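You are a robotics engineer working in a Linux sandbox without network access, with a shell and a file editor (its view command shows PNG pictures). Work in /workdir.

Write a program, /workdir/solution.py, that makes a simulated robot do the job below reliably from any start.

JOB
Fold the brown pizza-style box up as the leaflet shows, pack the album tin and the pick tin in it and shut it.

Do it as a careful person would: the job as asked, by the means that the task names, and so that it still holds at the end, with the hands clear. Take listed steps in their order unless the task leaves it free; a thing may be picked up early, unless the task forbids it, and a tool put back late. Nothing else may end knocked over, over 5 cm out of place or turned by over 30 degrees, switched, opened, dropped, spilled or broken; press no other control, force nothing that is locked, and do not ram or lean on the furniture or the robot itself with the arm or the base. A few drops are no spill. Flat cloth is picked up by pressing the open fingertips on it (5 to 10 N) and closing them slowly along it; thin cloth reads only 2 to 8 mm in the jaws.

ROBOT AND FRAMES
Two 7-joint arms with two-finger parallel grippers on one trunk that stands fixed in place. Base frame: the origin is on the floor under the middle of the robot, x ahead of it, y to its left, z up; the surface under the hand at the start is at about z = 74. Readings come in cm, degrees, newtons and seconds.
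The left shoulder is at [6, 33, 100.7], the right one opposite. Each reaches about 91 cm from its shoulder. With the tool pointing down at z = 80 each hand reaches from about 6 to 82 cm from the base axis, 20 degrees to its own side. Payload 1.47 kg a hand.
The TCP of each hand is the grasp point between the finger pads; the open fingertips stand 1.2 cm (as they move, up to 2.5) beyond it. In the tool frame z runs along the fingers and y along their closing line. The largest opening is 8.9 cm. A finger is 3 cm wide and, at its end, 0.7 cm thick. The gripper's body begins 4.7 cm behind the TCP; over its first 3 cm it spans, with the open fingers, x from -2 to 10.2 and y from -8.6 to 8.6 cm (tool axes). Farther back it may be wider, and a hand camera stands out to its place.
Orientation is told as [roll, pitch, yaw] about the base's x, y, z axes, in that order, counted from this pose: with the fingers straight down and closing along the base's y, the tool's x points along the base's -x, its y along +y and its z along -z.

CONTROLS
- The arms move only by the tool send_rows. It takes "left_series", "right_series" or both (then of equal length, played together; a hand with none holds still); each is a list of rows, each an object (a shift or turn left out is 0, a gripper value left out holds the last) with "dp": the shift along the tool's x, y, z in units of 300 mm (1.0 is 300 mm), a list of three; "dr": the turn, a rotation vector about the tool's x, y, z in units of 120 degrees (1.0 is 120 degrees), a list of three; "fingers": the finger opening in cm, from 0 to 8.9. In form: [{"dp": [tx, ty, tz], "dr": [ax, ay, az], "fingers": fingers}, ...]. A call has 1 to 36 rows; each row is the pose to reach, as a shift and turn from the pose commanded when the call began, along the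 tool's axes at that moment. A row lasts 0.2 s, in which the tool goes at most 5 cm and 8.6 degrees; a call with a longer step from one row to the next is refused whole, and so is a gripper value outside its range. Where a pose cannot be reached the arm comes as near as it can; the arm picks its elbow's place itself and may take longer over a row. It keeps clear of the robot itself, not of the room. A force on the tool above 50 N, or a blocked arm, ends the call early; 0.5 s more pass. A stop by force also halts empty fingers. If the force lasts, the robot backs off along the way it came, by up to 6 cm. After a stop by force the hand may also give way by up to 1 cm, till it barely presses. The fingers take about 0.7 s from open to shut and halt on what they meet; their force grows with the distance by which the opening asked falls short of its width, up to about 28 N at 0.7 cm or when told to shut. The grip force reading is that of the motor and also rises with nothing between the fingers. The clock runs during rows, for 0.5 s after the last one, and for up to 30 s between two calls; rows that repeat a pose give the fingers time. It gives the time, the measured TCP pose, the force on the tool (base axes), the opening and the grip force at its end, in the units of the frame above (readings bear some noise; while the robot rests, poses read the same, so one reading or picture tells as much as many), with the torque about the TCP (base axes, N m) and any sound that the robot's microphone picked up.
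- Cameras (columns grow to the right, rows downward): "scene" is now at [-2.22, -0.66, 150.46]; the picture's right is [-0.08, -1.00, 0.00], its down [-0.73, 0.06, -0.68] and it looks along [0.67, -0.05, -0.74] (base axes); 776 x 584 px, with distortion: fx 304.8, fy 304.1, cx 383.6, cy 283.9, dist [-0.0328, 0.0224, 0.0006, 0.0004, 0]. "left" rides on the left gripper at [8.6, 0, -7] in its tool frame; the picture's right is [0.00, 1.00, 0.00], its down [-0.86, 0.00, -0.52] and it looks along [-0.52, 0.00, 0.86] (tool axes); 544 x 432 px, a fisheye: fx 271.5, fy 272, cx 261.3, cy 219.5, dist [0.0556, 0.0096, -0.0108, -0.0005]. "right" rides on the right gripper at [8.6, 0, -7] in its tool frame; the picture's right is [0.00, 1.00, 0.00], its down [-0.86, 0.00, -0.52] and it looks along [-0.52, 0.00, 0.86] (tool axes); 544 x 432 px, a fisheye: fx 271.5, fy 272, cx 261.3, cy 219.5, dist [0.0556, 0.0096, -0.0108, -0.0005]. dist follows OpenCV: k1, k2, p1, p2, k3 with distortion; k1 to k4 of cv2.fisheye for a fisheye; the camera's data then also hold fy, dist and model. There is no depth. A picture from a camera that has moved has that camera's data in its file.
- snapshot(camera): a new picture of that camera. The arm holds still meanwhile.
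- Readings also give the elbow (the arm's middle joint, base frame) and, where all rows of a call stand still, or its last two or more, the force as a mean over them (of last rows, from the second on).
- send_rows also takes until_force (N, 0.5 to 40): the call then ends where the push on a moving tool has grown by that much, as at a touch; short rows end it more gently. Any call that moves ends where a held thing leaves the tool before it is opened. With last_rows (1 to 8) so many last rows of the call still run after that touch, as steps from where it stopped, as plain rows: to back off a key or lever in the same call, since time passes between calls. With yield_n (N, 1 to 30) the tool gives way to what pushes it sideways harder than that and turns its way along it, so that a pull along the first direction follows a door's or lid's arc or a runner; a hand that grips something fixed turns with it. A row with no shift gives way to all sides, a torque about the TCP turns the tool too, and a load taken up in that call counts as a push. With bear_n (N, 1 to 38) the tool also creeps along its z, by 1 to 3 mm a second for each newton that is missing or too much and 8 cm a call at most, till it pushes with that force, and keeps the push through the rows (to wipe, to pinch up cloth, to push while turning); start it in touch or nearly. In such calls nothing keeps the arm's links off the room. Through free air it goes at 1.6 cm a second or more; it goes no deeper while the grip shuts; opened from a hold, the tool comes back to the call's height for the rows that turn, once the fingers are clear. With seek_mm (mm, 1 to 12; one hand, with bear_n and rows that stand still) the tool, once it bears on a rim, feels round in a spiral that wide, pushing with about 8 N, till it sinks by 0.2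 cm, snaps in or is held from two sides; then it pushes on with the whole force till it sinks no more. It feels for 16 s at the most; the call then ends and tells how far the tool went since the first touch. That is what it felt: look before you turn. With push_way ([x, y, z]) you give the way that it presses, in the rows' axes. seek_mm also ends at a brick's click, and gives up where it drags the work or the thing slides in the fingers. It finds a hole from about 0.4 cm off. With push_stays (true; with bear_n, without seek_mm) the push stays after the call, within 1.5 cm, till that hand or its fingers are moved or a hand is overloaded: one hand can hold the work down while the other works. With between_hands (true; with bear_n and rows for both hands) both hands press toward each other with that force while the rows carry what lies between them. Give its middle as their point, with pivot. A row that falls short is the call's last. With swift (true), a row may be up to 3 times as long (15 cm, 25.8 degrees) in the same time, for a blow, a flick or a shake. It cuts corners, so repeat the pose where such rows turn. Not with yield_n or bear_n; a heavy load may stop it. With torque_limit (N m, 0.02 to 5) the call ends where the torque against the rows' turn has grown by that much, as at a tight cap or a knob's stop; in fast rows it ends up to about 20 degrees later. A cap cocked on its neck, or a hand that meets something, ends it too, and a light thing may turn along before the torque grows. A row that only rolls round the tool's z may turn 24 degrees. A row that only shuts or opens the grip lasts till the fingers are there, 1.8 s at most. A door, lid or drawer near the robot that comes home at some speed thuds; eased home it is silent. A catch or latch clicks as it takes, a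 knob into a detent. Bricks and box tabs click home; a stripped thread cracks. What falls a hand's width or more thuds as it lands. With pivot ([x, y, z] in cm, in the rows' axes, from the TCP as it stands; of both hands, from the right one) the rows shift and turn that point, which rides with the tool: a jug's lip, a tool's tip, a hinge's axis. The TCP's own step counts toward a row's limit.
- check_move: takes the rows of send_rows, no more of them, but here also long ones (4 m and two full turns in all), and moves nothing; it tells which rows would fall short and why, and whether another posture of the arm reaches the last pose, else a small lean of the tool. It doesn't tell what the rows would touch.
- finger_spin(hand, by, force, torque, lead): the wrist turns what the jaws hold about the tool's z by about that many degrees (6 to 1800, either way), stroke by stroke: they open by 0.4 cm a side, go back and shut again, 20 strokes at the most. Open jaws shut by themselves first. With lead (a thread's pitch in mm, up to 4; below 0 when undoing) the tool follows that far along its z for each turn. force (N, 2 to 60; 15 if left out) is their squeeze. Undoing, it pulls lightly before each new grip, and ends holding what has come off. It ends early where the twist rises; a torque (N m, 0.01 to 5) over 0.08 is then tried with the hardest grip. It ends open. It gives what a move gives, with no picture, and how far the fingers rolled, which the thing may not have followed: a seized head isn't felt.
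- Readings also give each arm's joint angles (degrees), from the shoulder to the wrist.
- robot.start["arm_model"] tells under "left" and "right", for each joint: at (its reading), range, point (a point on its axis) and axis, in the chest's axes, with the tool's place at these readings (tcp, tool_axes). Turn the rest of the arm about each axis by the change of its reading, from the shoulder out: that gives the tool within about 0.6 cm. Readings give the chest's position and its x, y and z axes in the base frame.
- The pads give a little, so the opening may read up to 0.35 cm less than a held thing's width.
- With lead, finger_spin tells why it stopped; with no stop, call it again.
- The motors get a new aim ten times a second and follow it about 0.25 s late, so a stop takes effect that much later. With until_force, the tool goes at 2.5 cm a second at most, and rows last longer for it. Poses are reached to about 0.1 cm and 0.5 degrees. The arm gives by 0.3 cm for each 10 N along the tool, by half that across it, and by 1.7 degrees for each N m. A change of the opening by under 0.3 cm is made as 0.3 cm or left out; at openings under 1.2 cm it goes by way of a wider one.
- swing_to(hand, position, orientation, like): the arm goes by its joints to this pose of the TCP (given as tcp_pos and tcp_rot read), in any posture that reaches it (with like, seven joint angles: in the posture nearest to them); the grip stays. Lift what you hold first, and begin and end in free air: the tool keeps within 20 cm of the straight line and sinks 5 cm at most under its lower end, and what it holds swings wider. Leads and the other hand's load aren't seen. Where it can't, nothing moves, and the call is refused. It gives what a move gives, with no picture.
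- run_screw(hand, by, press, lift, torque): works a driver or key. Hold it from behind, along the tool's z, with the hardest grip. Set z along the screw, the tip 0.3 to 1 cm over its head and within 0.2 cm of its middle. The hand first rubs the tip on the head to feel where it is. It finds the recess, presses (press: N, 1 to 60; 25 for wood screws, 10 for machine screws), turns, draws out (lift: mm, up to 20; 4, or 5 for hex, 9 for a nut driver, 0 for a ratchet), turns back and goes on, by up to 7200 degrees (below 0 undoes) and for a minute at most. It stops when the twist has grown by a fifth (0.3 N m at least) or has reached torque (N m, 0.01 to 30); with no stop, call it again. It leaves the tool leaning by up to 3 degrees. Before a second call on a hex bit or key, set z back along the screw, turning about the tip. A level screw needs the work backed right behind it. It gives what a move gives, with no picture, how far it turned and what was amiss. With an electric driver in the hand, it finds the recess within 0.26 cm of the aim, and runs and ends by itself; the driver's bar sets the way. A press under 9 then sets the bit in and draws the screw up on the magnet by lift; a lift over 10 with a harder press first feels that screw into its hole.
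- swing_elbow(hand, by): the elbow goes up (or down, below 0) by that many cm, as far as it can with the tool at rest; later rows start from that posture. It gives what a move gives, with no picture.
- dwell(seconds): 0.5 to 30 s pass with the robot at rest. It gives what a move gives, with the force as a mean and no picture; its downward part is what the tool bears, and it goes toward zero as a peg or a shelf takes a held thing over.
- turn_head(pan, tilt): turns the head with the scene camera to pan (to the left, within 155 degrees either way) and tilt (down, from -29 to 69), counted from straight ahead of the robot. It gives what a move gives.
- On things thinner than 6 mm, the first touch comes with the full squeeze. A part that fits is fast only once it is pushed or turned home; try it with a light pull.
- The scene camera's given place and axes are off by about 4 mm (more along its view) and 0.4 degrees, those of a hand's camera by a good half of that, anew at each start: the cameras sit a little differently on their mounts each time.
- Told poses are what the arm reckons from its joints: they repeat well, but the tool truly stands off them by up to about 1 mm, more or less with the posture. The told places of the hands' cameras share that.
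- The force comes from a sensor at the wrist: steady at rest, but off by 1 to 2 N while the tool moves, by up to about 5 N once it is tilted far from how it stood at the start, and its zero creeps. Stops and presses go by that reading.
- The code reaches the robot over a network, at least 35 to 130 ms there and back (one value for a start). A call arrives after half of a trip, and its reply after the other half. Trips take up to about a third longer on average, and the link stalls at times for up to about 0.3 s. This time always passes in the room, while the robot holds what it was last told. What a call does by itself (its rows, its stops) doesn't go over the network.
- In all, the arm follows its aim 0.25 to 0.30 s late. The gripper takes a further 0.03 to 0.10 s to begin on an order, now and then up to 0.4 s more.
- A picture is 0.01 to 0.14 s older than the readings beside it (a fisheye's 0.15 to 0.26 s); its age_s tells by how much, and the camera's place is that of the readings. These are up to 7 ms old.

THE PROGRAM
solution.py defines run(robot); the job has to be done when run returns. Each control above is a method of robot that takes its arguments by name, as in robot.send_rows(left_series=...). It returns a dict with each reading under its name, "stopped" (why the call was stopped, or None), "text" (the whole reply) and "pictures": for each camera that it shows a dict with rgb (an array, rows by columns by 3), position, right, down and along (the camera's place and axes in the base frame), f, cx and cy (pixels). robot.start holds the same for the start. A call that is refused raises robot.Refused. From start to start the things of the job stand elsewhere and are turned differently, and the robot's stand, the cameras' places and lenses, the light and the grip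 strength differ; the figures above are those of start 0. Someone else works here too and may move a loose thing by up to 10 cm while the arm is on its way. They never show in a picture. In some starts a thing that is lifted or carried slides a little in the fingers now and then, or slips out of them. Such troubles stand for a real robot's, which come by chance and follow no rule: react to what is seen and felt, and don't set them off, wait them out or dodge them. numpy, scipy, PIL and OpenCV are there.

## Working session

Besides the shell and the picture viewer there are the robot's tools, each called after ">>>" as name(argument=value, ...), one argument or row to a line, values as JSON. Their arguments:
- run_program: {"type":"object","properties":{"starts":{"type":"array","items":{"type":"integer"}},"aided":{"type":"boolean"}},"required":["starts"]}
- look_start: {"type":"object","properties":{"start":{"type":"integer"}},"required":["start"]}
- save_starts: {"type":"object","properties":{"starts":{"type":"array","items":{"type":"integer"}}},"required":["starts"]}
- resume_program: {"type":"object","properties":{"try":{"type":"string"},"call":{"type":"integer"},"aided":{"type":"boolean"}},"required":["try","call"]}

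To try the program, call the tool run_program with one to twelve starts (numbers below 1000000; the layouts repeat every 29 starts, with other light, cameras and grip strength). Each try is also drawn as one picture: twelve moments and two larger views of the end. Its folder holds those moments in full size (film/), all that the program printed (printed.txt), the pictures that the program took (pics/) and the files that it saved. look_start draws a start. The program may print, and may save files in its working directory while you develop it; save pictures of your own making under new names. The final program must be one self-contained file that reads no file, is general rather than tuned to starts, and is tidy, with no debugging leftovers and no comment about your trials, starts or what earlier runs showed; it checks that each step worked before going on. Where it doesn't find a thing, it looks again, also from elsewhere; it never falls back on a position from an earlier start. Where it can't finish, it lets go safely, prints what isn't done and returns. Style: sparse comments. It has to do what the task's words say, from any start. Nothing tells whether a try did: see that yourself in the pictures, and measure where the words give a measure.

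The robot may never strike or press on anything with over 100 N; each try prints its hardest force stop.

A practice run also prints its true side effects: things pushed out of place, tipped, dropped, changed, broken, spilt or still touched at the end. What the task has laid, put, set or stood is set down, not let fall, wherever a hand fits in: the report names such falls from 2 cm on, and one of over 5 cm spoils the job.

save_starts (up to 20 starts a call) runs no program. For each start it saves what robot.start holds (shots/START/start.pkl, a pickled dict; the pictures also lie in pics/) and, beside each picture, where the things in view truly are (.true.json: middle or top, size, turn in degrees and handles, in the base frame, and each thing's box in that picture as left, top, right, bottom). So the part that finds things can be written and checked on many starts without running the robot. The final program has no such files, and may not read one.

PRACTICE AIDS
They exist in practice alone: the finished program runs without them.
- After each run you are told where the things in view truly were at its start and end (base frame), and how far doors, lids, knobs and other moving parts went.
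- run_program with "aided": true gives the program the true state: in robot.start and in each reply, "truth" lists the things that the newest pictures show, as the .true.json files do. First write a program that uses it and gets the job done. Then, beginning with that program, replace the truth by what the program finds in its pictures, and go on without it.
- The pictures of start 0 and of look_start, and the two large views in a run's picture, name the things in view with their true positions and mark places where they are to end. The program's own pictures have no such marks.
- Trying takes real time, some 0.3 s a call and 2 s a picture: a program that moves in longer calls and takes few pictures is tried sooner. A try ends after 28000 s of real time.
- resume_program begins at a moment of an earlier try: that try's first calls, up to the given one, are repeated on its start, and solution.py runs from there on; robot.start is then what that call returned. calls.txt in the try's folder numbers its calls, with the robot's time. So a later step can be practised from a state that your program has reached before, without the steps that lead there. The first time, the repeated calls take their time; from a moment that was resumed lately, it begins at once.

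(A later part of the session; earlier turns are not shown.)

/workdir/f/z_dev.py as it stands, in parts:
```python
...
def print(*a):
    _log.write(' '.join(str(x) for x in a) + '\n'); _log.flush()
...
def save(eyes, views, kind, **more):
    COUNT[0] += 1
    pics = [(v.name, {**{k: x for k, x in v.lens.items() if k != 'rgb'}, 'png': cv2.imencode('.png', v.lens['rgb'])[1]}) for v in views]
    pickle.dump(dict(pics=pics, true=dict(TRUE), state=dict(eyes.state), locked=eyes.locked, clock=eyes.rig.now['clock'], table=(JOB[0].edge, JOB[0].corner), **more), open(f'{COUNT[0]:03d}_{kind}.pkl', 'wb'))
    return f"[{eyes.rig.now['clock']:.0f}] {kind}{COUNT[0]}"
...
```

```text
truly, at the start (base frame, cm): brown pizza-style box middle [61.8, -2.5, 74.1], turned -179.0 degrees; album tin middle [82.2, 7.0, 74.9], turned -105.0 degrees; brown pizza-style box inside top [61.8, -2.6, 74.3], turned -179.0 degrees; pick tin middle [81.8, -6.2, 74.8], turned -146.0 degrees; brown pizza-style box right front ear middle [49.9, 7.7, 74.1], turned to -0.0 degrees (shut 90.0, open 0.0); brown pizza-style box inner wall middle [61.7, 13.8, 74.1], turned to -0.0 degrees (shut 90.0, open 0.0); brown pizza-style box wall top middle [61.7, 10.8, 74.1], turned to -0.0 degrees (shut 90.0, open 0.0); brown pizza-style box right side middle [50.0, -2.6, 74.1], turned to 0.0 degrees (shut 90.0, open 0.0); brown pizza-style box front wall middle [61.7, 7.9, 74.1], turned to -0.0 degrees (shut 90.0, open 0.0); brown pizza-style box right lid wing middle [51.3, -23.0, 74.1], turned to 0.0 degrees (shut 90.0, open 0.0); brown pizza-style box right back ear middle [50.1, -12.8, 74.1], turned to 0.0 degrees (shut 90.0, open 0.0); brown pizza-style box lid middle [62.0, -22.6, 74.1], turned to 0.0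 degrees (shut 90.0, open 0.0); mallet stick middle [75.8, 27.6, 75.9], turned -90.0 degrees; brown pizza-style box left front ear middle [73.5, 7.9, 74.1], turned to -0.0 degrees (shut 90.0, open 0.0); brown pizza-style box back wall middle [61.9, -12.8, 74.1], turned to -0.0 degrees (shut 90.0, open 0.0); brown pizza-style box lid flap middle [62.1, -31.9, 74.1], turned to 0.0 degrees (shut 90.0, open 0.0)
truly, at the end (base frame, cm): brown pizza-style box middle [50.9, 0.2, 74.1], turned 180.0 degrees; brown pizza-style box wall top middle [50.9, 7.6, 79.5], turned to 89.3 degrees (shut 90.0, open 0.0); brown pizza-style box lid flap middle [50.9, 6.8, 77.3], turned to 87.5 degrees (shut 90.0, open 0.0); brown pizza-style box front wall middle [50.9, 7.9, 76.8], turned to 89.5 degrees (shut 90.0, open 0.0); brown pizza-style box inner wall middle [50.9, 7.2, 76.8], turned to 89.9 degrees (shut 90.0, open 0.0); brown pizza-style box lid middle [50.9, -0.5, 79.5], turned to 92.2 degrees (shut 90.0, open 0.0); brown pizza-style box left front ear middle [57.1, 7.6, 76.8], turned to 89.6 degrees (shut 90.0, open 0.0); brown pizza-style box right lid wing middle [42.4, -0.1, 77.4], turned to 94.5 degrees (shut 90.0, open 0.0); brown pizza-style box left lid wing middle [59.5, -0.2, 77.4], turned to 94.2 degrees (shut 90.0, open 0.0); brown pizza-style box back wall middle [50.9, -7.5, 76.8], turned to 87.6 degrees (shut 90.0, open 0.0); brown pizza-style box right side middle [41.8, 0.3, 76.8], turned to 91.1 degrees (shut 90.0, open 0.0); brown pizza-style box left side middle [60.0, 0.2, 76.8], turned to 90.5 degrees (shut 90.0, open 0.0); brown pizza-style box left back ear middle [57.1, -7.1, 76.8], turned to 89.5 degrees (shut 90.0, open 0.0); mallet stick middle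 [75.8, 27.6, 75.9], turned -90.0 degrees; mallet stick middle [75.8, 32.5, 75.9], turned -90.0 degrees; stick rest middle [75.8, 30.0, 75.0], turned -90.0 degrees
truly, parts that move: brown pizza-style box right front ear turns from 90 (shut) to 0 (open) degrees: -0 at the start, -4.4 to 141.7 on the way, 89.6 at the end; brown pizza-style box inner wall turns from 90 (shut) to 0 (open) degrees: -0 at the start, -0 to 110.7 on the way, 89.9 at the end; brown pizza-style box wall top turns from 90 (shut) to 0 (open) degrees: -0 at the start, -0 to 110.8 on the way, 89.3 at the end; brown pizza-style box right side turns from 90 (shut) to 0 (open) degrees: 0 at the start, 0 to 136.7 on the way, 91.1 at the end; brown pizza-style box front wall turns from 90 (shut) to 0 (open) degrees: -0 at the start, -0 to 90.5 on the way, 89.5 at the end; brown pizza-style box right lid wing turns from 90 (shut) to 0 (open) degrees: 0 at the start, 0 to 162.2 on the way, 94.5 at the end; brown pizza-style box right back ear turns from 90 (shut) to 0 (open) degrees: 0 at the start, -4.3 to 159.3 on the way, 89.5 at the end; brown pizza-style box lid turns from 90 (shut) to 0 (open) degrees: 0 at the start, -0.1 to 92.2 on the way, 92.2 at the end
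The box is folded, packed and shut.

start 302: the program ran to its end; ended at 723 s after 417 calls; force stops 0; side effects: none; picture: runs/062_start302/film.png
truly, at the start (base frame, cm): brown pizza-style box middle [61.2, 1.5, 74.1], turned -178.0 degrees; album tin middle [82.2, 2.8, 74.9], turned 105.0 degrees; brown pizza-style box inside top [61.2, 1.3, 74.3], turned -178.0 degrees; pick tin middle [82.9, -19.0, 74.8], turned 115.0 degrees; brown pizza-style box right lid wing middle [51.0, -19.3, 74.1], turned to 0.0 degrees (shut 90.0, open 0.0); brown pizza-style box right front ear middle [49.1, 11.4, 74.1], turned to -0.0 degrees (shut 90.0, open 0.0); brown pizza-style box right back ear middle [49.7, -9.1, 74.1], turned to 0.0 degrees (shut 90.0, open 0.0); brown pizza-style box right side middle [49.4, 1.1, 74.1], turned to 0.0 degrees (shut 90.0, open 0.0); brown pizza-style box inner wall middle [60.7, 17.7, 74.1], turned to 0.0 degrees (shut 90.0, open 0.0); brown pizza-style box wall top middle [60.8, 14.8, 74.1], turned to -0.0 degrees (shut 90.0, open 0.0); brown pizza-style box front wall middle [60.9, 11.8, 74.1], turned to -0.0 degrees (shut 90.0, open 0.0); brown pizza-style box lid middle [61.8, -18.7, 74.1], turned to 0.0 degrees (shut 90.0, open 0.0); brown pizza-style box lid flap middle [62.0, -28.0, 74.1], turned to 0.0 degrees (shut 90.0, open 0.0); brown pizza-style box back wall middle [61.5, -8.9, 74.1], turned to -0.0 degrees (shut 90.0, open 0.0); brown pizza-style box left front ear middle [72.7, 12.0, 74.1], turned to -0.0 degrees (shut 90.0, open 0.0); brown pizza-style box left lid wing middle [72.5, -18.7, 74.1], turned to 0.0 degrees (shut 90.0, open 0.0)
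truly, at the end (base frame, cm): brown pizza-style box middle [50.7, 0.4, 74.1], turned -180.0 degrees; brown pizza-style box wall top middle [50.7, 7.7, 79.5], turned to 88.7 degrees (shut 90.0, open 0.0); brown pizza-style box lid flap middle [50.7, 6.9, 77.2], turned to 87.1 degrees (shut 90.0, open 0.0); brown pizza-style box front wall middle [50.7, 8.1, 76.8], turned to 89.5 degrees (shut 90.0, open 0.0); brown pizza-style box inner wall middle [50.7, 7.4, 76.9], turned to 90.5 degrees (shut 90.0, open 0.0); brown pizza-style box lid middle [50.7, -0.3, 79.4], turned to 92.6 degrees (shut 90.0, open 0.0); brown pizza-style box left front ear middle [56.9, 7.7, 76.8], turned to 89.6 degrees (shut 90.0, open 0.0); brown pizza-style box right lid wing middle [42.1, 0.0, 77.4], turned to 93.3 degrees (shut 90.0, open 0.0); brown pizza-style box left lid wing middle [59.2, 0.0, 77.4], turned to 94.2 degrees (shut 90.0, open 0.0); brown pizza-style box back wall middle [50.7, -7.4, 76.8], turned to 87.6 degrees (shut 90.0, open 0.0); brown pizza-style box right side middle [41.6, 0.4, 76.8], turned to 91.1 degrees (shut 90.0, open 0.0); brown pizza-style box left side middle [59.8, 0.4, 76.8], turned to 90.3 degrees (shut 90.0, open 0.0); brown pizza-style box left back ear middle [56.9, -7.0, 76.8], turned to 89.5 degrees (shut 90.0, open 0.0); mallet stick middle [75.8, 27.6, 75.9], turned -90.0 degrees; mallet stick middle [75.8, 32.5, 75.9], turned -90.0 degrees; stick rest middle [75.8, 30.0, 75.0], turned -90.0 degrees
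truly, parts that move: brown pizza-style box right lid wing turns from 90 (shut) to 0 (open) degrees: 0 at the start, 0 to 160.2 on the way, 93.3 at the end; brown pizza-style box right front ear turns from 90 (shut) to 0 (open) degrees: -0 at the start, -2 to 140.4 on the way, 89.6 at the end; brown pizza-style box right back ear turns from 90 (shut) to 0 (open) degrees: 0 at the start, -2 to 157.8 on the way, 89.5 at the end; brown pizza-style box right side turns from 90 (shut) to 0 (open) degrees: 0 at the start, 0 to 135.4 on the way, 91.1 at the end; brown pizza-style box inner wall turns from 90 (shut) to 0 (open) degrees: 0 at the start, 0 to 111.1 on the way, 90.5 at the end; brown pizza-style box wall top turns from 90 (shut) to 0 (open) degrees: -0 at the start, -0 to 110.8 on the way, 88.7 at the end; brown pizza-style box front wall turns from 90 (shut) to 0 (open) degrees: -0 at the start, -0 to 90.5 on the way, 89.5 at the end; brown pizza-style box lid turns from 90 (shut) to 0 (open) degrees: 0 at the start, -0.1 to 92.6 on the way, 92.6 at the end
The box is folded, packed and shut.

start 304: the program ran to its end; ended at 742 s after 431 calls; force stops 0; side effects: none; picture: runs/062_start304/film.png
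truly, at the start (base frame, cm): brown pizza-style box middle [60.4, -6.2, 74.1], turned 10.0 degrees; album tin middle [80.7, 13.2, 74.9], turned 0.0 degrees; brown pizza-style box inside top [60.3, -6.0, 74.3], turned 10.0 degrees; pick tin middle [82.7, -7.7, 74.8], turned -82.0 degrees; brown pizza-style box left front ear middle [50.5, -18.3, 74.1], turned to -0.0 degrees (shut 90.0, open 0.0); brown pizza-style box left side middle [48.7, -8.2, 74.1], turned to 0.0 degrees (shut 90.0, open 0.0); brown pizza-style box left lid wing middle [46.3, 12.2, 74.1], turned to 0.0 degrees (shut 90.0, open 0.0); brown pizza-style box lid middle [57.0, 13.6, 74.1], turned to 0.0 degrees (shut 90.0, open 0.0); brown pizza-style box lid flap middle [55.4, 22.9, 74.1], turned to -0.0 degrees (shut 90.0, open 0.0); brown pizza-style box left back ear middle [47.0, 1.9, 74.1], turned to 0.0 degrees (shut 90.0, open 0.0); brown pizza-style box front wall middle [62.1, -16.4, 74.1], turned to -0.0 degrees (shut 90.0, open 0.0); brown pizza-style box wall top middle [62.6, -19.3, 74.1], turned to 0.0 degrees (shut 90.0, open 0.0); brown pizza-style box inner wall middle [63.1, -22.2, 74.1], turned to 0.0 degrees (shut 90.0, open 0.0); brown pizza-style box back wall middle [58.6, 4.0, 74.1], turned to 0.0 degrees (shut 90.0, open 0.0); brown pizza-style box right lid wing middle [67.5, 15.8, 74.1], turned to 0.0 degrees (shut 90.0, open 0.0); brown pizza-style box right back ear middle [70.3, 5.9, 74.1], turned to 0.0 degrees (shut 90.0, open 0.0)
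truly, at the end (base frame, cm): brown pizza-style box middle [50.8, 0.2, 74.1], turned -180.0 degrees; brown pizza-style box wall top middle [50.8, 7.5, 79.5], turned to 90.3 degrees (shut 90.0, open 0.0); brown pizza-style box front wall middle [50.8, 7.8, 76.8], turned to 89.5 degrees (shut 90.0, open 0.0); brown pizza-style box lid flap middle [50.8, 6.7, 77.0], turned to 86.6 degrees (shut 90.0, open 0.0); brown pizza-style box inner wall middle [50.8, 7.1, 76.8], turned to 89.0 degrees (shut 90.0, open 0.0); brown pizza-style box lid middle [50.8, -0.6, 79.3], turned to 93.1 degrees (shut 90.0, open 0.0); brown pizza-style box left front ear middle [57.0, 7.5, 76.8], turned to 89.6 degrees (shut 90.0, open 0.0); brown pizza-style box left lid wing middle [59.4, -0.3, 77.3], turned to 93.0 degrees (shut 90.0, open 0.0); brown pizza-style box back wall middle [50.8, -7.6, 76.8], turned to 87.7 degrees (shut 90.0, open 0.0); brown pizza-style box left side middle [60.0, 0.2, 76.8], turned to 90.7 degrees (shut 90.0, open 0.0); brown pizza-style box right side middle [41.7, 0.2, 76.8], turned to 91.1 degrees (shut 90.0, open 0.0); brown pizza-style box left back ear middle [57.0, -7.2, 76.8], turned to 89.9 degrees (shut 90.0, open 0.0); mallet stick middle [75.8, 27.6, 75.9], turned -90.0 degrees; mallet stick middle [75.8, 32.5, 75.9], turned -90.0 degrees; stick rest middle [75.8, 30.0, 75.0], turned -90.0 degrees; mallet head middle [64.3, 42.5, 75.1], turned 90.0 degrees
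truly, parts that move: brown pizza-style box left front ear turns from 90 (shut) to 0 (open) degrees: -0 at the start, -2.8 to 144.6 on the way, 89.6 at the end; brown pizza-style box left side turns from 90 (shut) to 0 (open) degrees: 0 at the start, 0 to 135.8 on the way, 90.7 at the end; brown pizza-style box left lid wing turns from 90 (shut) to 0 (open) degrees: 0 at the start, 0 to 159.6 on the way, 93 at the end; brown pizza-style box lid turns from 90 (shut) to 0 (open) degrees: 0 at the start, -0.2 to 93.1 on the way, 93.1 at the end; brown pizza-style box lid flap turns from 90 (shut) to 0 (open) degrees: -0 at the start, -0 to 110.7 on the way, 86.6 at the end; brown pizza-style box left back ear turns from 90 (shut) to 0 (open) degrees: 0 at the start, -2.8 to 165.5 on the way, 89.9 at the end; brown pizza-style box front wall turns from 90 (shut) to 0 (open) degrees: -0 at the start, -0 to 90.5 on the way, 89.5 at the end; brown pizza-style box wall top turns from 90 (shut) to 0 (open) degrees: 0 at the start, 0 to 109.8 on the way, 90.3 at the end
The box is folded, packed and shut.

start 308: the program ran to its end; ended at 733 s after 417 calls; force stops 0; side effects: none; picture: runs/062_start308/film.png
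truly, at the start (base frame, cm): brown pizza-style box middle [63.4, -25.7, 74.1], turned 149.0 degrees; album tin middle [71.5, -0.9, 74.9], turned -56.0 degrees; brown pizza-style box inside top [63.3, -25.9, 74.3], turned 149.0 degrees; pick tin middle [83.0, -18.4, 74.8], turned -120.0 degrees; brown pizza-style box right back ear middle [48.0, -28.3, 74.1], turned to 0.0 degrees (shut 90.0, open 0.0); brown pizza-style box right lid wing middle [43.6, -37.6, 74.1], turned to 0.0 degrees (shut 90.0, open 0.0); brown pizza-style box right side middle [53.4, -19.6, 74.1], turned to -0.0 degrees (shut 90.0, open 0.0); brown pizza-style box back wall middle [58.1, -34.5, 74.1], turned to -0.0 degrees (shut 90.0, open 0.0); brown pizza-style box lid middle [53.0, -42.9, 74.1], turned to 0.0 degrees (shut 90.0, open 0.0); mallet head middle [64.3, 32.5, 75.1], turned 90.0 degrees; brown pizza-style box lid flap middle [48.1, -50.9, 74.1], turned to 0.0 degrees (shut 90.0, open 0.0); green resonator tube middle [69.8, 35.8, 76.4], turned 90.0 degrees; brown pizza-style box right front ear middle [58.7, -10.8, 74.1], turned to -0.0 degrees (shut 90.0, open 0.0)
truly, at the end (base frame, cm): brown pizza-style box middle [50.9, 0.3, 74.1], turned -180.0 degrees; brown pizza-style box wall top middle [50.8, 7.7, 79.5], turned to 90.1 degrees (shut 90.0, open 0.0); brown pizza-style box lid flap middle [50.8, 6.9, 77.1], turned to 86.9 degrees (shut 90.0, open 0.0); brown pizza-style box front wall middle [50.8, 8.0, 76.8], turned to 89.5 degrees (shut 90.0, open 0.0); brown pizza-style box inner wall middle [50.8, 7.3, 76.8], turned to 89.2 degrees (shut 90.0, open 0.0); brown pizza-style box lid middle [50.9, -0.4, 79.4], turned to 92.8 degrees (shut 90.0, open 0.0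); brown pizza-style box left front ear middle [57.1, 7.7, 76.8], turned to 89.6 degrees (shut 90.0, open 0.0); brown pizza-style box left lid wing middle [59.4, 0.0, 77.4], turned to 93.3 degrees (shut 90.0, open 0.0); brown pizza-style box right lid wing middle [42.3, -0.1, 77.4], turned to 93.7 degrees (shut 90.0, open 0.0); brown pizza-style box back wall middle [50.9, -7.4, 76.8], turned to 87.6 degrees (shut 90.0, open 0.0); brown pizza-style box left side middle [60.0, 0.4, 76.8], turned to 89.8 degrees (shut 90.0, open 0.0); brown pizza-style box right side middle [41.8, 0.3, 76.8], turned to 91.1 degrees (shut 90.0, open 0.0); brown pizza-style box left back ear middle [57.1, -7.0, 76.8], turned to 89.5 degrees (shut 90.0, open 0.0); mallet stick middle [75.8, 17.6, 75.9], turned -90.0 degrees; mallet stick middle [75.8, 22.5, 75.9], turned -90.0 degrees; mallet head middle [64.3, 32.5, 75.1], turned 90.0 degrees
truly, parts that move: brown pizza-style box right back ear turns from 90 (shut) to 0 (open) degrees: 0 at the start, -3.1 to 160.5 on the way, 89.5 at the end; brown pizza-style box right lid wing turns from 90 (shut) to 0 (open) degrees: 0 at the start, 0 to 160.6 on the way, 93.7 at the end; brown pizza-style box right side turns from 90 (shut) to 0 (open) degrees: -0 at the start, -0 to 136.1 on the way, 91.1 at the end; brown pizza-style box back wall turns from 90 (shut) to 0 (open) degrees: -0 at the start, -0.5 to 90.6 on the way, 87.6 at the end; brown pizza-style box lid turns from 90 (shut) to 0 (open) degrees: 0 at the start, -0.1 to 92.8 on the way, 92.8 at the end; brown pizza-style box lid flap turns from 90 (shut) to 0 (open) degrees: 0 at the start, 0 to 107.1 on the way, 86.9 at the end; brown pizza-style box right front ear turns from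 90 (shut) to 0 (open) degrees: -0 at the start, -3.1 to 143.7 on the way, 89.6 at the end; brown pizza-style box front wall turns from 90 (shut) to 0 (open) degrees: -0 at the start, -0 to 90.5 on the way, 89.5 at the end
The box is folded, packed and shut.

start 310: the program ran to its end; ended at 820 s after 460 calls; force stops 0; side effects: none; picture: runs/062_start310/film.png
truly, at the start (base frame, cm): brown pizza-style box middle [56.7, -8.1, 74.1], turned -2.0 degrees; album tin middle [81.5, -3.0, 74.9], turned -3.0 degrees; brown pizza-style box inside top [56.7, -7.9, 74.3], turned -2.0 degrees; pick tin middle [81.7, 5.6, 74.8], turned 101.0 degrees; brown pizza-style box left front ear middle [44.6, -18.0, 74.1], turned to -0.0 degrees (shut 90.0, open 0.0); brown pizza-style box left lid wing middle [46.7, 12.7, 74.1], turned to 0.0 degrees (shut 90.0, open 0.0); brown pizza-style box left back ear middle [45.2, 2.5, 74.1], turned to 0.0 degrees (shut 90.0, open 0.0); brown pizza-style box inner wall middle [56.2, -24.3, 74.1], turned to 0.0 degrees (shut 90.0, open 0.0); brown pizza-style box left side middle [44.9, -7.7, 74.1], turned to -0.0 degrees (shut 90.0, open 0.0); brown pizza-style box wall top middle [56.3, -21.4, 74.1], turned to 0.0 degrees (shut 90.0, open 0.0); brown pizza-style box lid middle [57.4, 12.0, 74.1], turned to 0.0 degrees (shut 90.0, open 0.0); brown pizza-style box front wall middle [56.4, -18.4, 74.1], turned to -0.0 degrees (shut 90.0, open 0.0); brown pizza-style box lid flap middle [57.7, 21.4, 74.1], turned to -0.0 degrees (shut 90.0, open 0.0); brown pizza-style box back wall middle [57.0, 2.2, 74.1], turned to 0.0 degrees (shut 90.0, open 0.0); brown pizza-style box right lid wing middle [68.1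, 12.0, 74.1], turned to 0.0 degrees (shut 90.0, open 0.0); brown pizza-style box right front ear middle [68.2, -18.7, 74.1], turned to -0.0 degrees (shut 90.0, open 0.0)
truly, at the end (base frame, cm): brown pizza-style box middle [50.9, 0.2, 74.1], turned 180.0 degrees; brown pizza-style box wall top middle [50.9, 7.6, 79.5], turned to 89.4 degrees (shut 90.0, open 0.0); brown pizza-style box front wall middle [50.9, 7.9, 76.8], turned to 89.5 degrees (shut 90.0, open 0.0); brown pizza-style box lid flap middle [50.9, 6.8, 77.0], turned to 86.6 degrees (shut 90.0, open 0.0); brown pizza-style box inner wall middle [50.9, 7.2, 76.8], turned to 89.8 degrees (shut 90.0, open 0.0); brown pizza-style box lid middle [50.9, -0.5, 79.3], turned to 93.2 degrees (shut 90.0, open 0.0); brown pizza-style box left front ear middle [57.1, 7.6, 76.8], turned to 89.6 degrees (shut 90.0, open 0.0); brown pizza-style box right lid wing middle [42.4, -0.2, 77.3], turned to 94.3 degrees (shut 90.0, open 0.0); brown pizza-style box back wall middle [50.9, -7.5, 76.8], turned to 87.7 degrees (shut 90.0, open 0.0); brown pizza-style box right side middle [41.8, 0.2, 76.8], turned to 91.1 degrees (shut 90.0, open 0.0); brown pizza-style box left side middle [60.0, 0.2, 76.8], turned to 90.6 degrees (shut 90.0, open 0.0); brown pizza-style box left back ear middle [57.1, -7.1, 76.8], turned to 89.5 degrees (shut 90.0, open 0.0); mallet stick middle [75.8, 22.6, 75.9], turned -90.0 degrees; mallet stick middle [75.8, 27.5, 75.9], turned -90.0 degrees; stick rest middle [75.8, 25.0, 75.0], turned -90.0 degrees; mallet head middle [64.3, 37.5, 75.1], turned 90.0 degrees
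truly, parts that move: brown pizza-style box left front ear turns from 90 (shut) to 0 (open) degrees: -0 at the start, -3.8 to 146.7 on the way, 89.6 at the end; brown pizza-style box left lid wing turns from 90 (shut) to 0 (open) degrees: 0 at the start, 0 to 159.9 on the way, 93.3 at the end; brown pizza-style box left back ear turns from 90 (shut) to 0 (open) degrees: 0 at the start, -3.8 to 164.1 on the way, 89.5 at the end; brown pizza-style box inner wall turns from 90 (shut) to 0 (open) degrees: 0 at the start, 0 to 108.8 on the way, 89.8 at the end; brown pizza-style box left side turns from 90 (shut) to 0 (open) degrees: -0 at the start, -0 to 136.5 on the way, 90.6 at the end; brown pizza-style box wall top turns from 90 (shut) to 0 (open) degrees: 0 at the start, 0 to 108.9 on the way, 89.4 at the end; brown pizza-style box lid turns from 90 (shut) to 0 (open) degrees: 0 at the start, -0.2 to 93.2 on the way, 93.2 at the end; brown pizza-style box front wall turns from 90 (shut) to 0 (open) degrees: -0 at the start, -0 to 90.5 on the way, 89.5 at the end
the album tin was lost on the way; looking again
the album tin was lost on the way; looking again
The box is folded, packed and shut.

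start 315: the program ran to its end; ended at 780 s after 432 calls; force stops 1, the hardest at 50 N; side effects: none; picture: runs/062_start315/film.png
truly, at the start (base frame, cm): brown pizza-style box middle [49.3, 13.9, 74.1], turned 162.0 degrees; album tin middle [74.2, 33.5, 74.9], turned -129.0 degrees; brown pizza-style box inside top [49.3, 13.8, 74.3], turned 162.0 degrees; pick tin middle [75.8, 10.1, 74.8], turned -137.0 degrees; brown pizza-style box lid middle [43.1, -5.2, 74.1], turned to -0.0 degrees (shut 90.0, open 0.0); brown pizza-style box lid flap middle [40.2, -14.1, 74.1], turned to 0.0 degrees (shut 90.0, open 0.0); brown pizza-style box left lid wing middle [53.2, -8.8, 74.1], turned to 0.0 degrees (shut 90.0, open 0.0); brown pizza-style box back wall middle [46.1, 4.1, 74.1], turned to -0.0 degrees (shut 90.0, open 0.0); brown pizza-style box right lid wing middle [32.8, -2.2, 74.1], turned to 0.0 degrees (shut 90.0, open 0.0); brown pizza-style box left back ear middle [57.4, 0.5, 74.1], turned to 0.0 degrees (shut 90.0, open 0.0); brown pizza-style box right front ear middle [41.2, 27.3, 74.1], turned to -0.0 degrees (shut 90.0, open 0.0); brown pizza-style box right back ear middle [34.9, 7.8, 74.1], turned to 0.0 degrees (shut 90.0, open 0.0); brown pizza-style box inner wall middle [54.3, 29.4, 74.1], turned to -0.0 degrees (shut 90.0, open 0.0); brown pizza-style box wall top middle [53.4, 26.6, 74.1], turned to -0.0 degrees (shut 90.0, open 0.0); brown pizza-style box front wall middle [52.5, 23.8, 74.1], turned to -0.0 degrees (shut 90.0, open 0.0); brown pizza-style box left side middle [60.5, 10.3, 74.1], turned to -0.0 degrees (shut 90.0, open 0.0)
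truly, at the end (base frame, cm): brown pizza-style box middle [50.0, 0.6, 74.1], turned -180.0 degrees; brown pizza-style box wall top middle [49.9, 7.9, 79.5], turned to 89.9 degrees (shut 90.0, open 0.0); brown pizza-style box lid flap middle [49.9, 7.1, 77.3], turned to 87.4 degrees (shut 90.0, open 0.0); brown pizza-style box front wall middle [49.9, 8.3, 76.8], turned to 89.5 degrees (shut 90.0, open 0.0); brown pizza-style box inner wall middle [49.9, 7.5, 76.8], turned to 89.3 degrees (shut 90.0, open 0.0); brown pizza-style box lid middle [50.0, -0.1, 79.5], turned to 92.3 degrees (shut 90.0, open 0.0); brown pizza-style box left front ear middle [56.1, 7.9, 76.8], turned to 89.6 degrees (shut 90.0, open 0.0); brown pizza-style box left lid wing middle [58.5, 0.2, 77.4], turned to 93.6 degrees (shut 90.0, open 0.0); brown pizza-style box right lid wing middle [41.4, 0.2, 77.4], turned to 95.2 degrees (shut 90.0, open 0.0); brown pizza-style box left side middle [59.1, 0.6, 76.8], turned to 90.4 degrees (shut 90.0, open 0.0); brown pizza-style box right side middle [40.9, 0.6, 76.8], turned to 91.1 degrees (shut 90.0, open 0.0); brown pizza-style box back wall middle [50.0, -7.2, 76.8], turned to 87.6 degrees (shut 90.0, open 0.0); brown pizza-style box left back ear middle [56.2, -6.8, 76.8], turned to 89.5 degrees (shut 90.0, open 0.0); yellow t-shirt middle [62.5, -45.8, 76.6], its own corners (two of the hem, then the upper outer ends) [[57.0, -48.1, 74.6], [59.6, -43.4, 74.2], [63.4, -49.1, 74.1], [62.4, -31.2, 74.7]], the middle of its top edge [66.5, -42.0, 74.2], 20% lying open
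truly, parts that move: brown pizza-style box lid turns from 90 (shut) to 0 (open) degrees: -0 at the start, -0.1 to 92.3 on the way, 92.3 at the end; brown pizza-style box lid flap turns from 90 (shut) to 0 (open) degrees: 0 at the start, 0 to 110.4 on the way, 87.4 at the end; brown pizza-style box left lid wing turns from 90 (shut) to 0 (open) degrees: 0 at the start, 0 to 160.3 on the way, 93.6 at the end; brown pizza-style box back wall turns from 90 (shut) to 0 (open) degrees: -0 at the start, -0.3 to 90.6 on the way, 87.6 at the end; brown pizza-style box right lid wing turns from 90 (shut) to 0 (open) degrees: 0 at the start, 0 to 162.8 on the way, 95.2 at the end; brown pizza-style box left back ear turns from 90 (shut) to 0 (open) degrees: 0 at the start, -2.9 to 162.9 on the way, 89.5 at the end; brown pizza-style box right front ear turns from 90 (shut) to 0 (open) degrees: -0 at the start, -3.7 to 143.2 on the way, 89.6 at the end; brown pizza-style box right back ear turns from 90 (shut) to 0 (open) degrees: 0 at the start, -3.7 to 159.7 on the way, 89.5 at the end
The box is folded, packed and shut.

start 317: the program ran to its end; ended at 790 s after 455 calls; force stops 1, the hardest at 50 N; side effects: none; picture: runs/062_start317/film.png
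truly, at the start (base frame, cm): brown pizza-style box middle [57.1, -9.1, 74.1], turned -12.0 degrees; album tin middle [79.3, -11.1, 74.9], turned -37.0 degrees; brown pizza-style box inside top [57.1, -8.9, 74.3], turned -12.0 degrees; pick tin middle [77.8, -31.6, 74.8], turned -29.0 degrees; brown pizza-style box left lid wing middle [50.9, 13.2, 74.1], turned to 0.0 degrees (shut 90.0, open 0.0); brown pizza-style box left back ear middle [47.7, 3.4, 74.1], turned to 0.0 degrees (shut 90.0, open 0.0); brown pizza-style box lid middle [61.4, 10.6, 74.1], turned to 0.0 degrees (shut 90.0, open 0.0); brown pizza-style box back wall middle [59.3, 1.0, 74.1], turned to 0.0 degrees (shut 90.0, open 0.0); brown pizza-style box left side middle [45.5, -6.6, 74.1], turned to -0.0 degrees (shut 90.0, open 0.0); brown pizza-style box lid flap middle [63.3, 19.7, 74.1], turned to -0.0 degrees (shut 90.0, open 0.0); brown pizza-style box inner wall middle [53.6, -25.0, 74.1], turned to 0.0 degrees (shut 90.0, open 0.0); brown pizza-style box wall top middle [54.2, -22.1, 74.1], turned to 0.0 degrees (shut 90.0, open 0.0); brown pizza-style box left front ear middle [43.3, -16.6, 74.1], turned to -0.0 degrees (shut 90.0, open 0.0); brown pizza-style box front wall middle [54.9, -19.2, 74.1], turned to -0.0 degrees (shut 90.0, open 0.0); brown pizza-style box right lid wing middle [71.9, 8.6, 74.1], turned to 0.0 degrees (shut 90.0, open 0.0); brown pizza-style box right back ear middle [70.8, -1.6, 74.1], turned to 0.0 degrees (shut 90.0, open 0.0)
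truly, at the end (base frame, cm): brown pizza-style box middle [50.3, 0.3, 74.1], turned -180.0 degrees; brown pizza-style box wall top middle [50.3, 7.6, 79.5], turned to 88.4 degrees (shut 90.0, open 0.0); brown pizza-style box lid flap middle [50.3, 6.8, 77.2], turned to 87.4 degrees (shut 90.0, open 0.0); brown pizza-style box front wall middle [50.3, 7.9, 76.8], turned to 89.5 degrees (shut 90.0, open 0.0); brown pizza-style box inner wall middle [50.3, 7.2, 76.9], turned to 90.8 degrees (shut 90.0, open 0.0); brown pizza-style box lid middle [50.3, -0.5, 79.4], turned to 92.4 degrees (shut 90.0, open 0.0); brown pizza-style box left front ear middle [56.5, 7.6, 76.8], turned to 89.6 degrees (shut 90.0, open 0.0); brown pizza-style box left lid wing middle [58.9, -0.1, 77.4], turned to 93.2 degrees (shut 90.0, open 0.0); brown pizza-style box right lid wing middle [41.8, -0.1, 77.4], turned to 94.3 degrees (shut 90.0, open 0.0); brown pizza-style box back wall middle [50.3, -7.5, 76.8], turned to 87.6 degrees (shut 90.0, open 0.0); brown pizza-style box left side middle [59.5, 0.3, 76.8], turned to 90.2 degrees (shut 90.0, open 0.0); brown pizza-style box right side middle [41.2, 0.2, 76.8], turned to 91.1 degrees (shut 90.0, open 0.0); brown pizza-style box left back ear middle [56.6, -7.1, 76.8], turned to 89.5 degrees (shut 90.0, open 0.0); mallet stick middle [75.8, 22.6, 75.9], turned -90.0 degrees; mallet stick middle [75.8, 27.5, 75.9], turned -90.0 degrees; mallet head middle [64.3, 37.5, 75.1], turned 90.0 degrees
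truly, parts that move: brown pizza-style box left lid wing turns from 90 (shut) to 0 (open) degrees: 0 at the start, 0 to 159.9 on the way, 93.2 at the end; brown pizza-style box left back ear turns from 90 (shut) to 0 (open) degrees: 0 at the start, -3.7 to 162.8 on the way, 89.5 at the end; brown pizza-style box lid turns from 90 (shut) to 0 (open) degrees: 0 at the start, -0.2 to 92.4 on the way, 92.4 at the end; brown pizza-style box back wall turns from 90 (shut) to 0 (open) degrees: 0 at the start, -0.2 to 90.6 on the way, 87.6 at the end; brown pizza-style box left side turns from 90 (shut) to 0 (open) degrees: -0 at the start, -0 to 136.4 on the way, 90.2 at the end; brown pizza-style box lid flap turns from 90 (shut) to 0 (open) degrees: -0 at the start, -0 to 109.8 on the way, 87.4 at the end; brown pizza-style box inner wall turns from 90 (shut) to 0 (open) degrees: 0 at the start, 0 to 111.2 on the way, 90.8 at the end; brown pizza-style box wall top turns from 90 (shut) to 0 (open) degrees: 0 at the start, 0 to 110.3 on the way, 88.4 at the end
the right hand was stopped: stopped in row 1 (right hand): the force on the tool passed its limit at 50 N (the readings are from after the stop); the commanded pose is now the measured one; looking again
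The box is folded, packed and shut.
```

```bash
cd /workdir; cmp solution.py final.py; for d in runs/062*; do echo "${d:9}: $(grep -v '^[. ]*$' $d/printed.txt | cut -c1-160 | tr '\n' '|')"; done
```

```text
start290: The box is folded, packed and shut.|
start291: The box is folded, packed and shut.|
start292: The box is folded, packed and shut.|
start295: The box is folded, packed and shut.|
start298: The box is folded, packed and shut.|
start299: The box is folded, packed and shut.|
start302: The box is folded, packed and shut.|
start304: The box is folded, packed and shut.|
start308: The box is folded, packed and shut.|
start310: the album tin was lost on the way; looking again|the album tin was lost on the way; looking again|The box is folded, packed and shut.|
start315: The box is folded, packed and shut.|
start317: the right hand was stopped: stopped in row 1 (right hand): the force on the tool passed its limit at 50 N (the readings are from after the stop); the commanded |The box is folded, packed and shut.|
```

```bash
cd /workdir; ls runs | tail -20; cmp final.py solution.py && echo same; ls runs/062_start310; ls runs/062_start310/film
```

```text
059_start132
059_start133
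059_start135
059_start138
059_start139
059_start140
060_start140
061_start140
062_start290
062_start291
062_start292
062_start295
062_start298
062_start299
062_start302
062_start304
062_start308
062_start310
062_start315
062_start317
same
calls.txt
film
film.png
pics
printed.txt
solution.py
00_0s.png
01_31s.png
02_60s.png
03_102s.png
04_154s.png
05_219s.png
06_276s.png
07_390s.png
08_542s.png
09_677s.png
10_716s.png
11_820s.png
```

```bash
cd /workdir; python3 - <<'E'
import glob
from PIL import Image, ImageDraw
ds=sorted(glob.glob('runs/062_start*'))
ims=[]
for d in ds:
    f=sorted(glob.glob(d+'/film/*.png'))[-1]
    im=Image.open(f).convert('RGB'); print(d,f,im.size)
    im=im.resize((480,int(480*im.size[1]/im.size[0])))
    ImageDraw.Draw(im).text((5,5),d[-8:],fill=(255,0,0))
    ims.append(im)
w,h=ims[0].size
M=Image.new('RGB',(w*4,h*3))
for i,im in enumerate(ims): M.paste(im,((i%4)*w,(i//4)*h))
M.save('m062.png')
E
for s in 315 317 310; do echo == $s; cat runs/062_start$s/printed.txt; grep -n -i -E "force|stop" runs/062_start$s/calls.txt | head; wc -l runs/062_start$s/calls.txt; done
```

```text
runs/062_start290 runs/062_start290/film/11_701s.png (640, 400)
runs/062_start291 runs/062_start291/film/11_758s.png (640, 400)
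runs/062_start292 runs/062_start292/film/11_761s.png (640, 400)
runs/062_start295 runs/062_start295/film/11_792s.png (640, 400)
runs/062_start298 runs/062_start298/film/11_735s.png (640, 400)
runs/062_start299 runs/062_start299/film/11_721s.png (640, 400)
runs/062_start302 runs/062_start302/film/11_723s.png (640, 400)
runs/062_start304 runs/062_start304/film/11_742s.png (640, 400)
runs/062_start308 runs/062_start308/film/11_733s.png (640, 400)
runs/062_start310 runs/062_start310/film/11_820s.png (640, 400)
runs/062_start315 runs/062_start315/film/11_780s.png (640, 400)
runs/062_start317 runs/062_start317/film/11_790s.png (640, 400)
== 315
The box is folded, packed and shut.
432 runs/062_start315/calls.txt
== 317
the right hand was stopped: stopped in row 1 (right hand): the force on the tool passed its limit at 50 N (the readings are from after the stop); the commanded pose is now the measured one; looking again
The box is folded, packed and shut.
455 runs/062_start317/calls.txt
== 310
the album tin was lost on the way; looking again
the album tin was lost on the way; looking again
The box is folded, packed and shut.
460 runs/062_start310/calls.txt
```

View /workdir/m062.png

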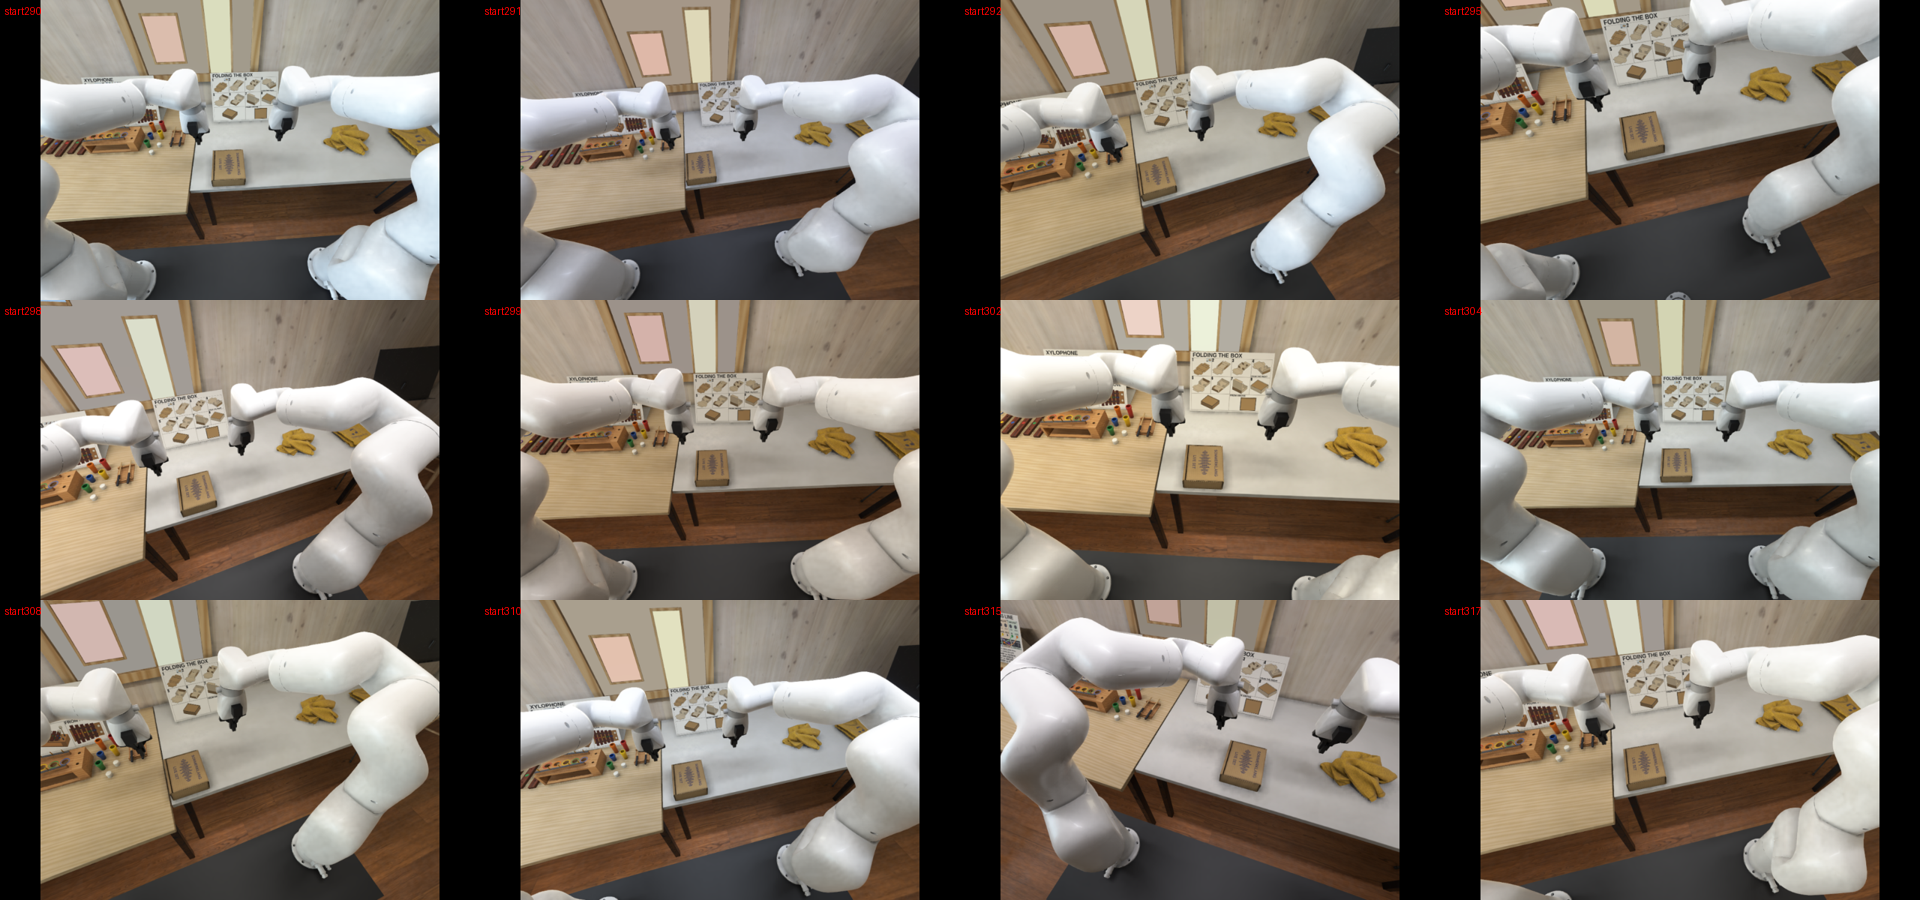

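```bash
cd /workdir; head -5 runs/062_start315/calls.txt; echo; cat runs/062_start317/calls.txt | awk '{print}' | cut -c1-100 | sed -n 130,300p
```

```text
1 1.4 s send_rows
2 5.2 s swing_to
3 9.2 s swing_to
4 10.3 s dwell
5 10.5 s snapshot

130 245.3 s send_rows
131 246.5 s send_rows
132 249.1 s send_rows
133 250.2 s dwell
134 250.3 s snapshot
135 250.4 s snapshot
136 255.8 s send_rows
137 259.0 s send_rows
138 260.1 s dwell
139 260.2 s snapshot
140 261.4 s send_rows
141 263.0 s send_rows
142 264.4 s send_rows
143 268.6 s send_rows
144 273.2 s send_rows
145 275.8 s dwell
146 277.6 s send_rows
147 279.4 s send_rows
148 281.4 s send_rows
149 285.2 s send_rows
150 286.3 s dwell
151 286.3 s snapshot
152 286.4 s snapshot
153 291.0 s send_rows
154 293.2 s send_rows
155 294.3 s dwell
156 294.4 s snapshot
157 295.6 s send_rows
158 297.2 s send_rows
159 298.6 s send_rows
160 304.2 s send_rows
161 307.8 s send_rows
162 310.4 s dwell
163 311.8 s send_rows
164 312.8 s send_rows
165 313.8 s send_rows
166 315.0 s send_rows
167 319.6 s send_rows
168 320.7 s dwell
169 320.8 s snapshot
170 320.9 s snapshot
171 324.6 s send_rows
172 328.1 s send_rows
173 329.2 s dwell
174 329.3 s snapshot
175 330.3 s send_rows
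176 331.9 s send_rows
177 332.7 s send_rows
178 335.4 s send_rows
179 337.0 s send_rows
180 338.4 s send_rows
181 340.4 s send_rows
182 342.0 s send_rows
183 343.4 s send_rows
184 345.0 s send_rows
185 346.0 s send_rows
186 347.2 s send_rows
187 348.9 s send_rows
188 350.0 s send_rows
189 351.6 s send_rows
190 352.6 s send_rows
191 354.2 s send_rows
192 355.7 s send_rows
193 356.9 s send_rows
194 357.9 s send_rows
195 359.4 s send_rows
196 360.8 s send_rows
197 362.7 s send_rows
198 364.1 s send_rows
199 366.1 s send_rows
200 367.5 s send_rows
201 369.4 s send_rows
202 371.0 s send_rows
203 372.1 s send_rows
204 373.0 s send_rows
205 374.0 s send_rows
206 375.9 s send_rows
207 376.9 s send_rows
208 377.7 s send_rows
209 379.1 s send_rows
210 381.1 s send_rows
211 382.2 s send_rows
212 383.6 s send_rows
213 384.6 s send_rows
214 386.1 s send_rows
215 387.0 s send_rows
216 390.4 s send_rows
217 391.5 s dwell
218 391.6 s snapshot
219 391.7 s snapshot
220 395.9 s send_rows
221 399.2 s send_rows
222 400.2 s dwell
223 400.3 s snapshot
224 401.4 s send_rows
225 403.0 s send_rows
226 404.2 s send_rows
227 405.0 s send_rows
228 406.4 s send_rows
229 407.2 s send_rows
230 408.4 s send_rows
231 410.4 s send_rows
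232 411.4 s send_rows
233 412.3 s send_rows
234 413.3 s send_rows
235 415.3 s send_rows
236 416.3 s send_rows
237 417.1 s send_rows
238 418.1 s send_rows
239 420.0 s send_rows
240 421.1 s send_rows
241 421.9 s send_rows
242 423.1 s send_rows
243 425.1 s send_rows
244 426.1 s send_rows
245 427.5 s send_rows
246 430.9 s send_rows
247 431.9 s dwell
248 432.0 s snapshot
249 432.1 s snapshot
250 437.8 s send_rows
251 438.9 s dwell
252 439.0 s snapshot
253 440.0 s send_rows
254 441.6 s send_rows
255 442.7 s send_rows
256 446.1 s send_rows
257 447.1 s dwell
258 447.2 s snapshot
259 447.3 s snapshot
260 451.1 s send_rows
261 452.7 s send_rows
262 453.8 s dwell
263 453.9 s snapshot
264 455.1 s send_rows
265 456.7 s send_rows
266 458.4 s send_rows
267 462.5 s send_rows
268 468.5 s send_rows
269 474.1 s dwell
270 476.3 s send_rows
271 477.3 s send_rows
272 478.7 s send_rows
273 481.6 s send_rows
274 482.7 s dwell
275 482.8 s snapshot
276 482.9 s snapshot
277 486.6 s send_rows
278 489.8 s send_rows
279 490.9 s dwell
280 491.0 s snapshot
281 492.0 s send_rows
282 493.2 s send_rows
283 500.5 s send_rows
284 501.5 s send_rows
285 502.6 s send_rows
286 505.4 s send_rows
287 506.2 s send_rows
288 509.2 s send_rows
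289 510.3 s dwell
290 510.4 s snapshot
291 510.5 s snapshot
292 513.2 s send_rows
293 514.8 s send_rows
294 515.9 s dwell
295 516.0 s snapshot
296 517.2 s send_rows
297 518.8 s send_rows
298 520.5 s send_rows
299 524.7 s send_rows
300 530.7 s send_rows
```

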